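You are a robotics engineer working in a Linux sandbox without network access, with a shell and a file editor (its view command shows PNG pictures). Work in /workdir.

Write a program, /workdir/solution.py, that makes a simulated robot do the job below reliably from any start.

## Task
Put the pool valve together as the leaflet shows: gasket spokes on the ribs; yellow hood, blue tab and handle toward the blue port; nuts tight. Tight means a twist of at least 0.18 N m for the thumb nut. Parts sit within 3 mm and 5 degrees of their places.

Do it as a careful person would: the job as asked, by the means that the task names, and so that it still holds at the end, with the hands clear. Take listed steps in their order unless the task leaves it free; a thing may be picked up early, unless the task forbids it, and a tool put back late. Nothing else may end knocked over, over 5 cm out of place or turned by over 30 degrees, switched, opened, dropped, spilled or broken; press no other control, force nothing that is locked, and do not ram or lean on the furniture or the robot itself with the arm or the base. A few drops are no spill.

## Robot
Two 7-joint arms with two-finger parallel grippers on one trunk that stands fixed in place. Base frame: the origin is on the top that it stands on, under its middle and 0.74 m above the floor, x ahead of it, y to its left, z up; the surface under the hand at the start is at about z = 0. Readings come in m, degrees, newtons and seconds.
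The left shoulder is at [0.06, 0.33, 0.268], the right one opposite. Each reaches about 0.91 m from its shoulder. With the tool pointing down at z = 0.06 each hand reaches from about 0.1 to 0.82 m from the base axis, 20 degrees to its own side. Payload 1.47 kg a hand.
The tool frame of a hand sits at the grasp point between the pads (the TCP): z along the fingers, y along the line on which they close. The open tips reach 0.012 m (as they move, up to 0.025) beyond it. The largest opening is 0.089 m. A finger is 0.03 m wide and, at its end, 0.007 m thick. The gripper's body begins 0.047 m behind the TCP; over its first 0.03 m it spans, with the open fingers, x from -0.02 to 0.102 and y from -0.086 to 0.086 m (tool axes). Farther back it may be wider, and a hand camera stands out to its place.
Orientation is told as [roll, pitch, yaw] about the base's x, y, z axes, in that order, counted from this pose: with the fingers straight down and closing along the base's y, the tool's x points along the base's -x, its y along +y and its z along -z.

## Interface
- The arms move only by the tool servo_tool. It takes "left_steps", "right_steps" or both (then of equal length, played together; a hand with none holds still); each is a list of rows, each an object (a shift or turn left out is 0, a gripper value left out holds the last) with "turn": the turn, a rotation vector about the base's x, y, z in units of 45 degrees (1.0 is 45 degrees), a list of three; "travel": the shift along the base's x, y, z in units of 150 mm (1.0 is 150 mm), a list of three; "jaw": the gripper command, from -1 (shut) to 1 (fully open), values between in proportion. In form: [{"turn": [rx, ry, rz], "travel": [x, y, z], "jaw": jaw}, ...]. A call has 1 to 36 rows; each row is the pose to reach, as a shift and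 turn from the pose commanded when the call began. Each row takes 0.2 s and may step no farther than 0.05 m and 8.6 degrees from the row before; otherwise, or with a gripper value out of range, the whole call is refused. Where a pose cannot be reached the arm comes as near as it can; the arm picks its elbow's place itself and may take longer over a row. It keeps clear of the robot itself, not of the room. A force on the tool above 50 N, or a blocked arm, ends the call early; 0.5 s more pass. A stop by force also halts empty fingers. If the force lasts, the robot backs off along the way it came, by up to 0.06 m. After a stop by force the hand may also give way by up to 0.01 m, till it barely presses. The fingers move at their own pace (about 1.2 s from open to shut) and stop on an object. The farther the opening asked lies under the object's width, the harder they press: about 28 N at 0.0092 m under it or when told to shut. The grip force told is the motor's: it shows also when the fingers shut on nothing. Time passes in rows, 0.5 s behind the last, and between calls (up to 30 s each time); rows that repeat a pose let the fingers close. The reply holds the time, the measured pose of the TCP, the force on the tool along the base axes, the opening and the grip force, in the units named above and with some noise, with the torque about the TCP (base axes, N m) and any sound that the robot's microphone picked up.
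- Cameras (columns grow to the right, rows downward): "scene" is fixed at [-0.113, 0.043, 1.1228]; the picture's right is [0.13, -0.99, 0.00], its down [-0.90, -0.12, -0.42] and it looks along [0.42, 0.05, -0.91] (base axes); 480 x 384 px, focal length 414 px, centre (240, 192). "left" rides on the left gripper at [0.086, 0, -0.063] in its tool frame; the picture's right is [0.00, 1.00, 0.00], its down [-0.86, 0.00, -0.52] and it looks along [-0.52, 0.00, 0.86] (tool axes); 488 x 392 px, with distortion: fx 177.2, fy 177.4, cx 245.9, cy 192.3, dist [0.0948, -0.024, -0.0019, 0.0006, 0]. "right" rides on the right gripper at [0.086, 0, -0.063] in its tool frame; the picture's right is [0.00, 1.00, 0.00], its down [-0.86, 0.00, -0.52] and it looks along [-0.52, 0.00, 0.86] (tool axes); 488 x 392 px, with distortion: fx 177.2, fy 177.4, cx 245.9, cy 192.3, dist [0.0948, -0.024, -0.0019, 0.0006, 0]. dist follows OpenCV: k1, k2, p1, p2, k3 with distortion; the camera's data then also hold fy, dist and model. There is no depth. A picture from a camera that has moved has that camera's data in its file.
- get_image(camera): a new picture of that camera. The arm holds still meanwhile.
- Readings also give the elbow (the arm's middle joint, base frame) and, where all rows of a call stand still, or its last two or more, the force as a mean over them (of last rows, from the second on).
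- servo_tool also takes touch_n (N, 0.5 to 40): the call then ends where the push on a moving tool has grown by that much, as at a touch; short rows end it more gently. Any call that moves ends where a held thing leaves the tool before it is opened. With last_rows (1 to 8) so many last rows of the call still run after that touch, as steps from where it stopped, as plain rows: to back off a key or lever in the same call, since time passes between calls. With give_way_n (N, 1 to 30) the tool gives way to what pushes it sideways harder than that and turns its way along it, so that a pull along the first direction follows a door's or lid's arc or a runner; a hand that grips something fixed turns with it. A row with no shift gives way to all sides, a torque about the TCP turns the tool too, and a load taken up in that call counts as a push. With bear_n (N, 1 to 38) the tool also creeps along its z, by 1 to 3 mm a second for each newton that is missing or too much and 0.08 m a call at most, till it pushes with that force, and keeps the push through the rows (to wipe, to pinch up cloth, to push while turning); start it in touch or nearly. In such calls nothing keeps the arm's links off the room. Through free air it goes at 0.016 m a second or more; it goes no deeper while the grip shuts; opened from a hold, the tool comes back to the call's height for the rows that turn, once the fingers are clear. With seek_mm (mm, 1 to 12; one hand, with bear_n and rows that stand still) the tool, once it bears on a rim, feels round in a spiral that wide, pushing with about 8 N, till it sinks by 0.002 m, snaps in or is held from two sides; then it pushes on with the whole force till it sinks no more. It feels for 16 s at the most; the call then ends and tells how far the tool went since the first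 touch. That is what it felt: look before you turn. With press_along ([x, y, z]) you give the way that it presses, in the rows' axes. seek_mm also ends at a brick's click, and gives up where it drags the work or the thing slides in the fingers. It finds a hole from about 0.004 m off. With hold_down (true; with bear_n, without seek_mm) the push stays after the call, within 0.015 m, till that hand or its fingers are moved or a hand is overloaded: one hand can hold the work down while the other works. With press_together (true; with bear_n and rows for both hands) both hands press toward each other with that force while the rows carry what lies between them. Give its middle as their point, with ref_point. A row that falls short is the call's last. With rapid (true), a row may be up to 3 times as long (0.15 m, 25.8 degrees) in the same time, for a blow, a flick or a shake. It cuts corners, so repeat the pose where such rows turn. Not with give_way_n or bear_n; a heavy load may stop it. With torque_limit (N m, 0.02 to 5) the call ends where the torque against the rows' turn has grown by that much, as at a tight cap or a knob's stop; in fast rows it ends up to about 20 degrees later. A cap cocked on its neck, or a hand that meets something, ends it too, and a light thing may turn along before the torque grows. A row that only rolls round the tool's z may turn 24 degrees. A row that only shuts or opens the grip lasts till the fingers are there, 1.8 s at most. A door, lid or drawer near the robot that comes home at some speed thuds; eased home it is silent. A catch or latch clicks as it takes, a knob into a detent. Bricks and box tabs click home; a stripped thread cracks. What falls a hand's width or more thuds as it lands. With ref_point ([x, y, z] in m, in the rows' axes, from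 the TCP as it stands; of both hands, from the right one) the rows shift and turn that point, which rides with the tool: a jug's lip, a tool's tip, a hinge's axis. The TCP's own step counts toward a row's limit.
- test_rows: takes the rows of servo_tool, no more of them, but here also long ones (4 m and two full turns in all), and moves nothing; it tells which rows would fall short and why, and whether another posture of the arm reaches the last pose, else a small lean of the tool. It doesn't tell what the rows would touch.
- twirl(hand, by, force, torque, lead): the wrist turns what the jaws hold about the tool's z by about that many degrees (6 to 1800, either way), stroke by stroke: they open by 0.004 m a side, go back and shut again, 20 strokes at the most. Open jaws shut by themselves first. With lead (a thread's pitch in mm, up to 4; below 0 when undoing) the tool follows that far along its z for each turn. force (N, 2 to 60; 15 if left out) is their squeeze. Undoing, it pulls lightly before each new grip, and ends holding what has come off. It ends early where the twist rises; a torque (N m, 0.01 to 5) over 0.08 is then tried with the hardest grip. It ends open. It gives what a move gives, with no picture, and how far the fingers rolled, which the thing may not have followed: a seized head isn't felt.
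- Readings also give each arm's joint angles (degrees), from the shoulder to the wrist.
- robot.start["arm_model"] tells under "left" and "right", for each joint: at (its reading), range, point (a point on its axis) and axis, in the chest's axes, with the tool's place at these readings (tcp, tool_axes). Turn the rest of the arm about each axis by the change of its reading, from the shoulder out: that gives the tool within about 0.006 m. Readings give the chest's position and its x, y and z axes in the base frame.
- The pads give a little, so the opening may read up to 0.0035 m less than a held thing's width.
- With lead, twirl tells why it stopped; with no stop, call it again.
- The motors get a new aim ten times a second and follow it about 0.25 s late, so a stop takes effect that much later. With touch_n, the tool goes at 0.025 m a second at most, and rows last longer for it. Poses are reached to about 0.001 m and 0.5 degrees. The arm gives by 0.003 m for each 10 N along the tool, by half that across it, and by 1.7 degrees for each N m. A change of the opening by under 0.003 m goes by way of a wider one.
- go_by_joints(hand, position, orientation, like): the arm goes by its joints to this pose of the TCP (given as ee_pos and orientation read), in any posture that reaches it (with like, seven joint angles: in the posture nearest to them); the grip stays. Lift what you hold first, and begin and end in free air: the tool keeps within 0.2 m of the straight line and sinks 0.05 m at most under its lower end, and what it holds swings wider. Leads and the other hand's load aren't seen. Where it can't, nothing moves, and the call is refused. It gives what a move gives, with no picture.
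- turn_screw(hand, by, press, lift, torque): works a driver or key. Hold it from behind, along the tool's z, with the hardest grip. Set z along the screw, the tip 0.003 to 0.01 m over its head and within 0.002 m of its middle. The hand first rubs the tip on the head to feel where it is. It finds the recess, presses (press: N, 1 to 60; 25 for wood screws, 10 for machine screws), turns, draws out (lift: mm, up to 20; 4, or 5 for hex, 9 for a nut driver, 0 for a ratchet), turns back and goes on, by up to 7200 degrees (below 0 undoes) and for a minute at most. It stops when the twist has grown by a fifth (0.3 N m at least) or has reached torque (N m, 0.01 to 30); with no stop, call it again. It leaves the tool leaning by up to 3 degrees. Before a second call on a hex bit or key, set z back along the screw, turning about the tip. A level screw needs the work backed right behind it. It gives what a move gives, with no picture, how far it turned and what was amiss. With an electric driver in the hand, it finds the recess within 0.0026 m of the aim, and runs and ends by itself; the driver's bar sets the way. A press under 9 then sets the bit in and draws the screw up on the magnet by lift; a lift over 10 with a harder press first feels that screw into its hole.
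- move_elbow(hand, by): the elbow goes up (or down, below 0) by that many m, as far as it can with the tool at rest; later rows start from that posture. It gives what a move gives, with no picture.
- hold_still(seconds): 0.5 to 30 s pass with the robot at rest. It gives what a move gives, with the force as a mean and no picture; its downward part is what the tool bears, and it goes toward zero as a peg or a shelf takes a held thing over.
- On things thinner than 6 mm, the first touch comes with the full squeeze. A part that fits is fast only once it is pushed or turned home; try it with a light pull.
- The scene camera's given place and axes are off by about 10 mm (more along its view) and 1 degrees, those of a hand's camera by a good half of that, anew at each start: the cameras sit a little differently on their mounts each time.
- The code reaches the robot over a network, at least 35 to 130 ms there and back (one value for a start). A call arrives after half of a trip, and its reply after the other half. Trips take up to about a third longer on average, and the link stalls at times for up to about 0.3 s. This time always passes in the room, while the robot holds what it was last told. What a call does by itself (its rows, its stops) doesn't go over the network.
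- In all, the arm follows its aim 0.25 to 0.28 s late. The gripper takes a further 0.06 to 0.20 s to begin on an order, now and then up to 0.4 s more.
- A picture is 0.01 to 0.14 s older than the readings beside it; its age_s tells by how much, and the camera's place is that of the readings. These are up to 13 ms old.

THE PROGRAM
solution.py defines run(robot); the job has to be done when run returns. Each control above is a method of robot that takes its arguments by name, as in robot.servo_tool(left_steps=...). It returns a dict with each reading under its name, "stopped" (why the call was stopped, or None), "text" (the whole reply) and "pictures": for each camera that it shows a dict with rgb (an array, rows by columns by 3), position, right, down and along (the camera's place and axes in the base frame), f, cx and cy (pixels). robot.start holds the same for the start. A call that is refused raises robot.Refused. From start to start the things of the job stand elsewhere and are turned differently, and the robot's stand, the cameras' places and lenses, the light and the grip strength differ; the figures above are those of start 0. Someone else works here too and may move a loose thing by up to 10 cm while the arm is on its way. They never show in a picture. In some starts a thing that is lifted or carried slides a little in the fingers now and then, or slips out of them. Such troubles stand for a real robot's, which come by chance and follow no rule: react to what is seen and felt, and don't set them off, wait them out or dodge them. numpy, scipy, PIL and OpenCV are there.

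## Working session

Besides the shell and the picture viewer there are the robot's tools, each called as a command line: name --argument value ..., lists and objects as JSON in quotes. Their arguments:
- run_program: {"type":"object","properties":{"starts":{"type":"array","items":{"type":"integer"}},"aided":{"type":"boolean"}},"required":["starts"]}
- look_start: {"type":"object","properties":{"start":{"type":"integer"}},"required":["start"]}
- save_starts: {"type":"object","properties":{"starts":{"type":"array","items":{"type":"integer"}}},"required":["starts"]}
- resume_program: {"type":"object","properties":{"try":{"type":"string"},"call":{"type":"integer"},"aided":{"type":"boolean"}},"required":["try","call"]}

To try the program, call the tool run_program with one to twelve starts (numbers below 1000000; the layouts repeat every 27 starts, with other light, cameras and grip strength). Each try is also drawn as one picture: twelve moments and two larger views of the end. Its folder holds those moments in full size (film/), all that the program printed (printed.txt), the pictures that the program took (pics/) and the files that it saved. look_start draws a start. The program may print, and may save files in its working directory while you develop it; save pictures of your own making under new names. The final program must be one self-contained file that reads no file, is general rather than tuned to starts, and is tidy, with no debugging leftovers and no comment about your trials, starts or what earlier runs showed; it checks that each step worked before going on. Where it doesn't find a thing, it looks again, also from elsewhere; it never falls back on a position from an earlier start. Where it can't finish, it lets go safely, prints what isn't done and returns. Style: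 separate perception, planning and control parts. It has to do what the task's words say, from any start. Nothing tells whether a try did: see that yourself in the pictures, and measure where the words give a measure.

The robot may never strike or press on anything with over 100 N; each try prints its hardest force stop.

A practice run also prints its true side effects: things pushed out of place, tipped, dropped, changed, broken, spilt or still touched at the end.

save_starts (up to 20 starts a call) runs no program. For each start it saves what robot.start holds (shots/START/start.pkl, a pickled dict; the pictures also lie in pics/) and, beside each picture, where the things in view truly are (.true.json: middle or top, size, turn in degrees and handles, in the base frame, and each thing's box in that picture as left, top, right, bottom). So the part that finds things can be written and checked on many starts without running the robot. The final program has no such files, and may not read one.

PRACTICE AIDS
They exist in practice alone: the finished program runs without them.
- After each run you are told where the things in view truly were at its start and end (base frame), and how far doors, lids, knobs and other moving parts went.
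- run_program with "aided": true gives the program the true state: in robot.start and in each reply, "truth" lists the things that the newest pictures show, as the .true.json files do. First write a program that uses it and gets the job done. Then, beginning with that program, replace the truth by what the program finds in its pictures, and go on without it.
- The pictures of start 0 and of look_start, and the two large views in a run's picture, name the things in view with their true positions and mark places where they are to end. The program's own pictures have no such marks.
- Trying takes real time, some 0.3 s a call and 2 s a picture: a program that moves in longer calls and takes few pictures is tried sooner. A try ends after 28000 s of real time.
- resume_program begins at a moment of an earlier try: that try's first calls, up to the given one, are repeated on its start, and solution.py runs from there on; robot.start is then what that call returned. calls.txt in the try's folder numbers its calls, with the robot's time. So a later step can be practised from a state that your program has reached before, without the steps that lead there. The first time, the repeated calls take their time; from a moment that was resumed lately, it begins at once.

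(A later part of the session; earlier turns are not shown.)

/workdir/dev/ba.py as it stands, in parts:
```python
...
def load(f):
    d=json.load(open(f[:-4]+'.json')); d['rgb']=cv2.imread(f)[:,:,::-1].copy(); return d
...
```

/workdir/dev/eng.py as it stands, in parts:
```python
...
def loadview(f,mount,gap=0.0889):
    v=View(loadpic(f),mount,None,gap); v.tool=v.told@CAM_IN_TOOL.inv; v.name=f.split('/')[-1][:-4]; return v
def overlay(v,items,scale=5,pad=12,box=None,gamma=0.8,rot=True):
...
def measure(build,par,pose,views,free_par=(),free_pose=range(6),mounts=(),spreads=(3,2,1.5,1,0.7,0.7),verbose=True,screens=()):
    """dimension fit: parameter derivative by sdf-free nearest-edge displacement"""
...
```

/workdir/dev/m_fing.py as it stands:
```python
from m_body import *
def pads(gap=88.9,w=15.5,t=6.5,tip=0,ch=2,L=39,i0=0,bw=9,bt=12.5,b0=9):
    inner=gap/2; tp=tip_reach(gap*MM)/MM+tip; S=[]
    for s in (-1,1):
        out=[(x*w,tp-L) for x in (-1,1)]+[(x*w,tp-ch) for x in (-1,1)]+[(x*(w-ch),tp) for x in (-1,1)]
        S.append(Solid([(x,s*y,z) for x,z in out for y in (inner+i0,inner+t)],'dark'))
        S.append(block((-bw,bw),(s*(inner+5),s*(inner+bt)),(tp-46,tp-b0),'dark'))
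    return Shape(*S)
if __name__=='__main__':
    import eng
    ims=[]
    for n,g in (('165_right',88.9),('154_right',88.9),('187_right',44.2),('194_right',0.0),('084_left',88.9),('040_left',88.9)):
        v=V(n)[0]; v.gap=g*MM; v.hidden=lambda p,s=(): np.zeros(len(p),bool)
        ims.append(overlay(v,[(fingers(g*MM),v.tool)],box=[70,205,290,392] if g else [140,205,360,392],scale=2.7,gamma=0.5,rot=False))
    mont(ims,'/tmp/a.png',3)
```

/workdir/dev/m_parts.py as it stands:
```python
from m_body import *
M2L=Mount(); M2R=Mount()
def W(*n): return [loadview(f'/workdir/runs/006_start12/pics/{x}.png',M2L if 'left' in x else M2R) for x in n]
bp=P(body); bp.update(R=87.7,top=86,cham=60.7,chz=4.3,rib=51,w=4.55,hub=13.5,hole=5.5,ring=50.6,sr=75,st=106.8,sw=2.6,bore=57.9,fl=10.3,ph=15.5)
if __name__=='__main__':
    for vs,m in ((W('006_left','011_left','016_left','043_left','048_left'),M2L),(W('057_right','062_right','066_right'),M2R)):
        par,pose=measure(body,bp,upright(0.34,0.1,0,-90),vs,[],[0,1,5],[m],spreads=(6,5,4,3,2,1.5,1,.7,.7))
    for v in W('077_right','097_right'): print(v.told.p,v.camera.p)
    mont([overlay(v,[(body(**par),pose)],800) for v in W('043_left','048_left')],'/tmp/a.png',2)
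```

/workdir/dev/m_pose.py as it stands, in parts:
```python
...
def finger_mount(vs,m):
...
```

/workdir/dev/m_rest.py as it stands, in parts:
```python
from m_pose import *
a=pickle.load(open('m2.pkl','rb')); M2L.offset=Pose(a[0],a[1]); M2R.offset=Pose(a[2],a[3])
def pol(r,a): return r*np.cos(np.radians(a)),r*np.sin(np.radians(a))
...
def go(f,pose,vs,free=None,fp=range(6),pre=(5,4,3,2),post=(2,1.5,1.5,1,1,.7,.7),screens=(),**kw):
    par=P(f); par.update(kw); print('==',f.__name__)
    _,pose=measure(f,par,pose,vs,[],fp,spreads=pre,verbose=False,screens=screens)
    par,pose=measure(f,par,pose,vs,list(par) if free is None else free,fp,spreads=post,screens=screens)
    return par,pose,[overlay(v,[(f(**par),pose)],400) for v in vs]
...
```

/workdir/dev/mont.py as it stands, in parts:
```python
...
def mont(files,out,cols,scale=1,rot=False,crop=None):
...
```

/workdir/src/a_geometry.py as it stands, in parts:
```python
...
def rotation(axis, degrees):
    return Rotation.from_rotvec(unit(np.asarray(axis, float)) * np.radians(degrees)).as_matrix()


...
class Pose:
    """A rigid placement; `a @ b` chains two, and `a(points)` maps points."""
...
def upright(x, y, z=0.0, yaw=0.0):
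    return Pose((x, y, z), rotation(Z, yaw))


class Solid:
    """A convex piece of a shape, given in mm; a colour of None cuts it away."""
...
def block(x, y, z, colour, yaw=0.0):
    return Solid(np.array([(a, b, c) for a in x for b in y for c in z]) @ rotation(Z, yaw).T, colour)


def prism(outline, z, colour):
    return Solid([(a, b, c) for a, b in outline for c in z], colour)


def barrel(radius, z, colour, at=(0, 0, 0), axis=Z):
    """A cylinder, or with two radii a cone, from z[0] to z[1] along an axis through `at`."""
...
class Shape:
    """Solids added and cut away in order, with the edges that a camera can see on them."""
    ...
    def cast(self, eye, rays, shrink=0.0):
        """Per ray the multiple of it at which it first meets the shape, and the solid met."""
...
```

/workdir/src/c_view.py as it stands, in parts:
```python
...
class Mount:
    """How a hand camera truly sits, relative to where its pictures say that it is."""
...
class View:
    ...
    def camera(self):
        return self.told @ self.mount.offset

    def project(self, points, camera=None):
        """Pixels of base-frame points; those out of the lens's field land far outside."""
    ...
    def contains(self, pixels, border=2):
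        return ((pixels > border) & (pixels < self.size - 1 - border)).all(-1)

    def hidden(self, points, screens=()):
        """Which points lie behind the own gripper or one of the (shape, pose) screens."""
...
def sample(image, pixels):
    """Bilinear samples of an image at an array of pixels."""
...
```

View /tmp/a.png

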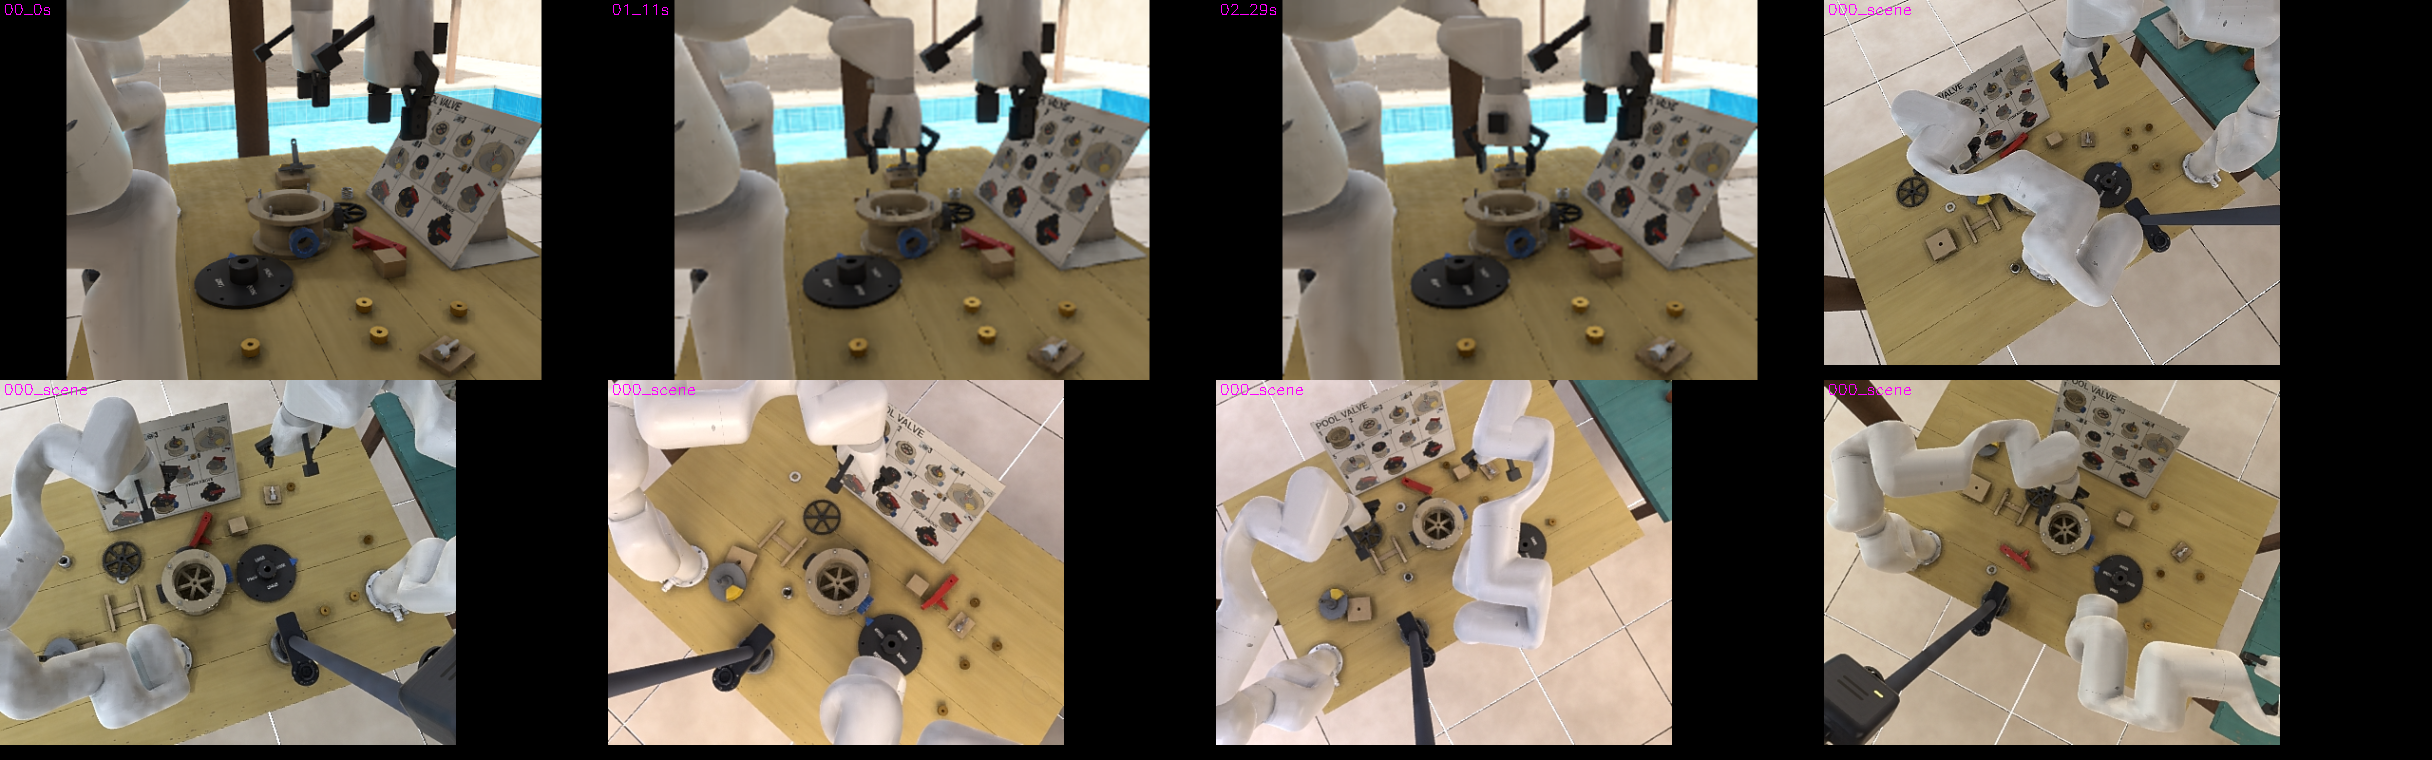

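```bash
cd /workdir && cat > src/b_models.py <<'E'

# ======================================================================================
# Models: the gripper and the things on the table (solids in mm)
# ======================================================================================

FULL_GAP = 0.0889
CAMERA = Pose((0.0862, 0, -0.063), np.array([(0, 1, 0), (-0.8552, 0, -0.5183), (-0.5183, 0, 0.8552)]).T)
DOWN = np.diag([-1.0, 1.0, -1.0])


def tip_reach(gap):
    """How far the finger tips stand beyond the TCP at this opening."""
    return np.sqrt(0.055 ** 2 - (gap / 2 - 0.009) ** 2) - 0.0299


def polar(radius, degrees):
    return radius * np.cos(np.radians(degrees)), radius * np.sin(np.radians(degrees))


def link(a, b, radius, half_width):
    return Solid([(x, *np.add(end, polar(radius, turn))) for x in (-half_width, half_width)
                  for end in (a, b) for turn in range(0, 360, 45)], "black")


def slab(outline, half_width, colour):
    """An outline in x and z, spread evenly to both sides in y."""
    return Solid([(x, y, z) for x, z in outline for y in (-half_width, half_width)], colour)


@lru_cache(maxsize=None)
def fingers(gap):
    inner, tip, solids = gap / 2 / MM, tip_reach(gap) / MM - 0.8, []
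    for s in (-1, 1):
        joint, elbow = (s * (inner + 11), tip - 46), (s * (inner + 26), tip - 61)
        solids += [block((-14.8, 14.8), (s * inner, s * (inner + 7.5)), (tip - 39, tip), "black"),
                   block((-9, 9), (s * (inner + 5), s * (inner + 12.5)), (tip - 46, tip - 9), "black"),
                   link(joint, (s * 20, -76), 7.5, 15), link(joint, elbow, 7, 7), link(elbow, (s * 35, -91), 7, 7)]
    return Shape(*solids, block((-20, 20), (-50, 50), (-80, -47), "white"))


STUDS = [np.array([*polar(75, turn), 0]) for turn in (45, 225, 135, 315)]
BODY = Shape(
    barrel(83.6, (0, 5.5), "beige"), barrel(65, (1, 84), "beige"), barrel(87.7, (74.7, 85), "beige"),
    barrel(57.9, (50, 80.9), None), barrel((57.9, 60.8), (80.9, 85), None), barrel(50.1, (8, 50), None),
    *[block((-55, 55), (-4.45, 4.45), (7, 50), "beige", turn) for turn in (0, 60, 120)],
    barrel(13.3, (7, 50), "beige"), barrel(5.8, (12, 50), None),
    *[barrel(2.7, (85, 105.6), "steel", at) for at in STUDS],
    *[barrel(radius, span, colour, (0, 0, 42), axis) for axis, ring in ((X, "blue"), (Y, "black"), (-X, "black"))
      for radius, span, colour in ((27.5, (87.5, 105.5), ring), (15.5, (87.5, 105.5), None))])
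GASKET = Shape(barrel(56.4, (0, 8), "black"), barrel(50, (0, 8), None),
               *[block((-54, 54), (-3.55, 3.55), (0, 8), "black", turn) for turn in (0, 60, 120)],
               barrel(13.1, (0, 8), "black"), barrel(6, (0, 8), None))
ROTOR = Shape(
    barrel(55, (0, 8), "grey"), barrel(17.8, (8, 18.3), "grey"), barrel(8.9, (18.3, 67), "grey"),
    barrel(4.5, (-16, 0), "grey"), slab([(s * x, z) for s in (-1, 1) for x, z in ((7.6, 67), (7.6, 87.2), (4.8, 90))], 3.8, "grey"),
    barrel(3.8, (-3.8, 3.8), None, (0, 0, 79.5), Y),
    Solid([(*polar(r, turn), z) for turn in (-32, 0, 32)
           for r, z in ((18.6, 8), (18.6, 18.3), (54.8, 8), (48.3, 18.3))], "yellow"))
WASHER = Shape(barrel(17, (0, 6), "white"), barrel(10.1, (0, 6), None))
SPRING = Shape(barrel(15, (0, 24), "steel"), barrel(11.7, (0, 24), None))
COVER = Shape(barrel(88, (0, 8.3), "black"), barrel(24, (8.3, 41), "black"), barrel(9.5, (0, 41), None),
              *[barrel(3.3, (0, 8.3), None, at) for at in STUDS], prism([(80, -13), (80, 13), (104, 0)], (2, 10), "blue"))
NUT = Shape(barrel(7.5, (0, 6), "brass"), barrel(12.6, (6, 17), "brass"), barrel(3.3, (0, 16), None),
            barrel((3.3, 4.2), (16, 17), None))
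HANDLE = Shape(
    slab([(-19.7, 0), (-19.7, 23.6), (9, 23.6), (9, 0)], 12.2, "red"),
    slab([(9, 0), (9, 23.6), (71.8, 21.4), (71.8, 3.4)], 12.2, "red"),
    slab([(71.8, 3.4), (71.8, 21.4), (112.3, 26.1), (112.3, 13.8)], 12.2, "red"),
    slab([(51.6, 5), (74.4, 5), (63.3, -33.9), (70.1, -33.9)], 3.5, "red"),
    block((-8.3, 8.3), (-4.6, 4.6), (0, 23.6), None), barrel(3.8, (-12.2, 12.2), None, (0, 0, 12.3), Y))
PIN = Shape(barrel(8, (-15.6, 0), "steel"), barrel(3, (0, 28.6), "steel"), barrel((3, 1.5), (28.6, 31.2), "steel"))
E
cat > dev/t4.py <<'E'
from m_pose import *
TR={'spoked gasket':GASKET,'valve rotor':ROTOR,'thrust washer':WASHER,'valve spring':SPRING,'valve cover':COVER,'thumb nut':NUT,'valve handle':HANDLE,'handle pin':PIN,
 'handle rest':Shape(block((-25,25),(-22,22),(0,33),'wood')),'rotor rest':Shape(block((-40,40),(-40,40),(0,22),'wood'))}
from collections import defaultdict
D=defaultdict(list); crops=defaultdict(list)
for n in range(40):
  for s in ('left','right'):
    m=Mount(); v=loadview(f'/workdir/shots/{n}/pics/000_{s}.png',m); finger_mount([v],m); m.offset.p[2]-=0.002
    L=np.log(v.image+4); F=np.dstack([L[...,0]-L[...,1],L[...,2]-L[...,1],L[...,1]])
    g=np.stack(np.meshgrid(np.arange(.1,.55,.01),np.arange(-.5,.5,.01),[0]),-1).reshape(-1,3); px=v.project(g); ok=v.contains(px)&~v.hidden(g)
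    f=sample(F,px[ok]); t=np.median(f,0); D['tablemed'].append(t); D['table'].append((f-t)[::10])
    F=F-t
    for th in json.load(open(f'/workdir/shots/{n}/pics/000_{s}.true.json'))['things']:
        if th['name'] not in TR: continue
        c=v.project(np.array(th['centre'])); sh=TR[th['name']]
        if not v.contains(c,16) or v.hidden(np.array([th['centre']]))[0]: continue
        r=int(max(10,sh.radius*1.3*177/np.linalg.norm(v.camera.p-th['centre']))); 
        crops[th['name']].append(cv2.resize(cv2.getRectSubPix(v.image.astype(np.uint8),(2*r,2*r),tuple(c))[::-1,::-1,::-1],(80,80),interpolation=cv2.INTER_CUBIC))
        if th['tilt'] not in (0,90): continue
        R=rotation(Z,th['yaw'])@rotation(X,-th['tilt']); p=Pose(np.array(th['centre'])-R@sh.middle,R)
        _,p=measure(lambda:sh,{},p,[v],free_pose=[0,1],spreads=(2,1),verbose=False)
        q=p(sh.middle+np.random.uniform(-1,1,(300,3))*(sh.corners.max(0)-sh.middle)); eye=p.inv(v.camera.p)
        d,k=sh.cast(eye,p.inv(q)-eye,0.8*MM); ok=(k>=0)&v.contains(v.project(q))&~v.hidden(q)
        col=np.array([sh.solids[i].colour for i in k[ok]]); f=sample(F,v.project(q[ok]))
        for c in set(col): D[th['name']+':'+c].append(f[col==c][:40])
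import pickle; pickle.dump(dict(D),open('/tmp/col.pkl','wb'))
for k,a in D.items():
    a=np.vstack(a); print(k,len(a),*[np.percentile(a[:,i],[5,25,50,75,95]).round(2) for i in range(3)])
rows=[]
for k,c in crops.items():
    c=c[::max(1,len(c)//24)][:24]; rows+=c+[c[0]*0]*(24-len(c))
mont(rows,'/tmp/a.png',24)
E
cd dev && python3 t4.py
```

```text
tablemed 80 [0.07 0.13 0.15 0.18 0.21] [-0.51 -0.48 -0.44 -0.4  -0.35] [4.55 4.69 4.77 4.84 4.94]
table 21241 [-0.12 -0.01  0.    0.01  0.07] [-0.06 -0.02 -0.    0.12  0.44] [-1.13 -0.3   0.    0.09  0.19]
valve spring:steel 1560 [-0.14 -0.12 -0.09 -0.06  0.  ] [0.07 0.27 0.35 0.39 0.44] [-1.2  -0.64 -0.37 -0.11  0.19]
valve handle:red 2720 [0.   0.03 0.28 0.82 1.07] [-0.12 -0.02  0.03  0.3   0.41] [-1.51 -1.02 -0.65 -0.22  0.08]
handle pin:steel 2840 [-0.13 -0.11 -0.08 -0.04  0.02] [0.13 0.28 0.36 0.4  0.43] [-0.5  -0.18 -0.02  0.1   0.27]
thumb nut:brass 7640 [0.05 0.12 0.15 0.2  0.27] [-1.06 -0.56 -0.4  -0.29 -0.11] [-0.9  -0.65 -0.48 -0.27  0.07]
handle rest:wood 2960 [-0.    0.01  0.02  0.09  0.88] [-0.06  0.11  0.16  0.18  0.33] [-1.11 -0.58  0.    0.06  0.11]
valve cover:black 1840 [-0.17 -0.15 -0.13 -0.09 -0.04] [0.33 0.42 0.45 0.47 0.5 ] [-1.57 -1.13 -0.97 -0.79 -0.49]
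valve cover:blue 89 [-0.7  -0.59 -0.53 -0.4  -0.07] [0.31 0.83 0.92 0.96 1.  ] [-1.06 -0.62 -0.48 -0.39 -0.28]
spoked gasket:black 1320 [-0.14 -0.11 -0.08 -0.04  0.02] [0.03 0.2  0.32 0.4  0.44] [-1.81 -1.13 -0.95 -0.81 -0.24]
thrust washer:white 1640 [-0.14 -0.13 -0.11 -0.09 -0.01] [0.09 0.32 0.37 0.39 0.42] [-0.87 -0.08  0.2   0.35  0.47]
rotor rest:wood 320 [-0.02 -0.01 -0.    0.01  0.08] [-0.01  0.16  0.17  0.18  0.19] [-0.48  0.04  0.14  0.17  0.25]
```

View /tmp/a.png

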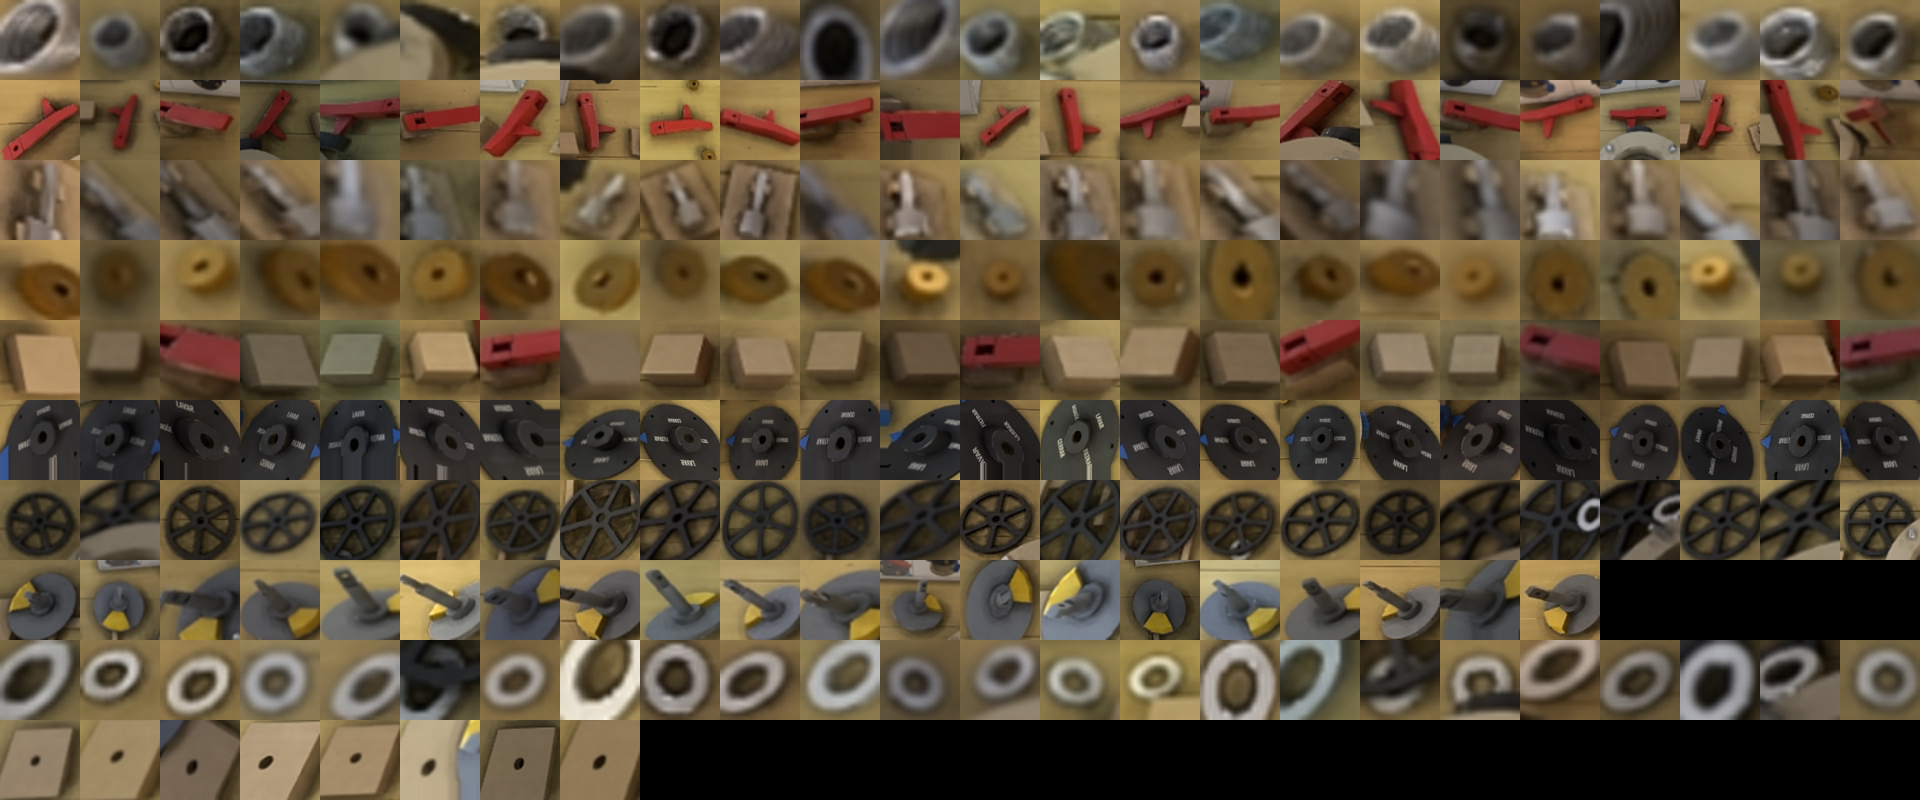

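```bash
cd /workdir/dev && cat > t5.py <<'E'
from m_pose import *
for run in ('005_start16','006_start12'):
  for f in sorted(glob.glob(f'/workdir/runs/{run}/pics/*[tf]t.png'))[::2]:
    v=loadview(f,Mount()); L=np.log(v.image+4); F=np.dstack([L[...,0]-L[...,1],L[...,2]-L[...,0],L[...,1]])
    g=np.stack(np.meshgrid(np.arange(.1,.55,.005),np.arange(-.6,.6,.005),[0]),-1).reshape(-1,3); px=v.project(g); ok=v.contains(px)&~v.hidden(g)
    f=sample(F,px[ok]); f=f[f[:,1]<-0.35]
    if len(f)>50: print(v.name,np.median(f,0).round(2),np.percentile(f[:,1],[15,85]).round(2),end=' | ')
  print()
E
python3 t5.py
```

```text
000_left [ 0.16 -0.64  4.89] [-0.69 -0.57] | 010_left [ 0.16 -0.62  4.93] [-0.65 -0.59] | 020_left [ 0.16 -0.64  4.79] [-0.67 -0.58] | 030_left [ 0.16 -0.61  4.81] [-0.66 -0.5 ] | 040_left [ 0.16 -0.63  4.86] [-0.67 -0.6 ] | 050_left [ 0.17 -0.61  4.59] [-0.72 -0.45] | 060_left [ 0.17 -0.63  4.76] [-0.71 -0.46] | 069_left [ 0.16 -0.63  4.84] [-0.69 -0.43] | 079_left [ 0.16 -0.61  4.9 ] [-0.66 -0.41] | 175_left [ 0.17 -0.66  4.85] [-0.68 -0.63] | 180_left [ 0.17 -0.66  4.86] [-0.68 -0.63] | 186_left [ 0.17 -0.66  4.72] [-0.69 -0.64] | 193_left [ 0.17 -0.66  4.85] [-0.68 -0.63] | 
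000_left [ 0.19 -0.66  4.76] [-0.71 -0.57] | 011_left [ 0.18 -0.63  4.84] [-0.69 -0.44] | 021_left [ 0.19 -0.64  4.78] [-0.66 -0.61] | 031_left [ 0.19 -0.59  4.65] [-0.66 -0.46] | 043_left [ 0.18 -0.6   4.93] [-0.65 -0.4 ] | 
```

```bash
cd /workdir && cp src/c_view.py dev/old_c_view.py && cat >> src/b_models.py <<'E'
LEAFLET = Shape(Solid([(x, y, z) for x in (-210, 210) for y, z in ((-96, 0), (-92, 0), (10, 265), (14, 265))], "paper"),
                block((-210, 210), (-96, 96), (0, 3), "paper"))
E
cat > dev/t6.py <<'E'
from m_pose import *
def leaf(a=210,y0=-96,y1=10,H=265,t=4,y2=96,h=3):
    return Shape(Solid([(x, y, z) for x in (-a, a) for y, z in ((y0, 0), (y0+t, 0), (y1, H), (y1+t, H))], "paper"),block((-a,a), (y0, y2), (0, h), "paper"))
from m_rest import go
vs=W('000_left','000_right','057_right','066_right','087_right','092_right','111_right','031_left')
I=go(leaf,upright(.694,.103,0,-91),vs,free=['y0','y1','H','y2'],fp=[],pre=(),post=(8,6,5,4,3,2,1)) if 0 else None
par,p=measure(leaf,P(leaf),upright(.694,.103,0,-91),vs,['y0','y1','H','y2'],[5],spreads=(8,8,8,6,6,5,4,3,2,1))
mont([overlay(v,[(leaf(**par),p)],box=[0,0,488,392],scale=1) for v in vs],'/tmp/a.png',4)
E
cd dev; sed -i 's/^a=pickle.load/a=pickle.load/' m_rest.py; python3 t6.py
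```

```text
[('000_left', 877, 0.38, 0.52), ('000_right', 902, 0.52, 0.44), ('057_right', 415, 0.31, 0.71), ('066_right', 229, 0.51, 0.43), ('087_right', 1022, 0.25, 0.67), ('092_right', 896, 0.21, 0.69), ('111_right', 313, 0.35, 0.55), ('031_left', 1108, 0.36, 0.56)]
pose [694. 103.   0.] yaw -91.19 tilt 0.00
y0=-91.68(0.02), y1=27.79(0.17), H=278.82(0.24), y2=103.39(0.20)
```

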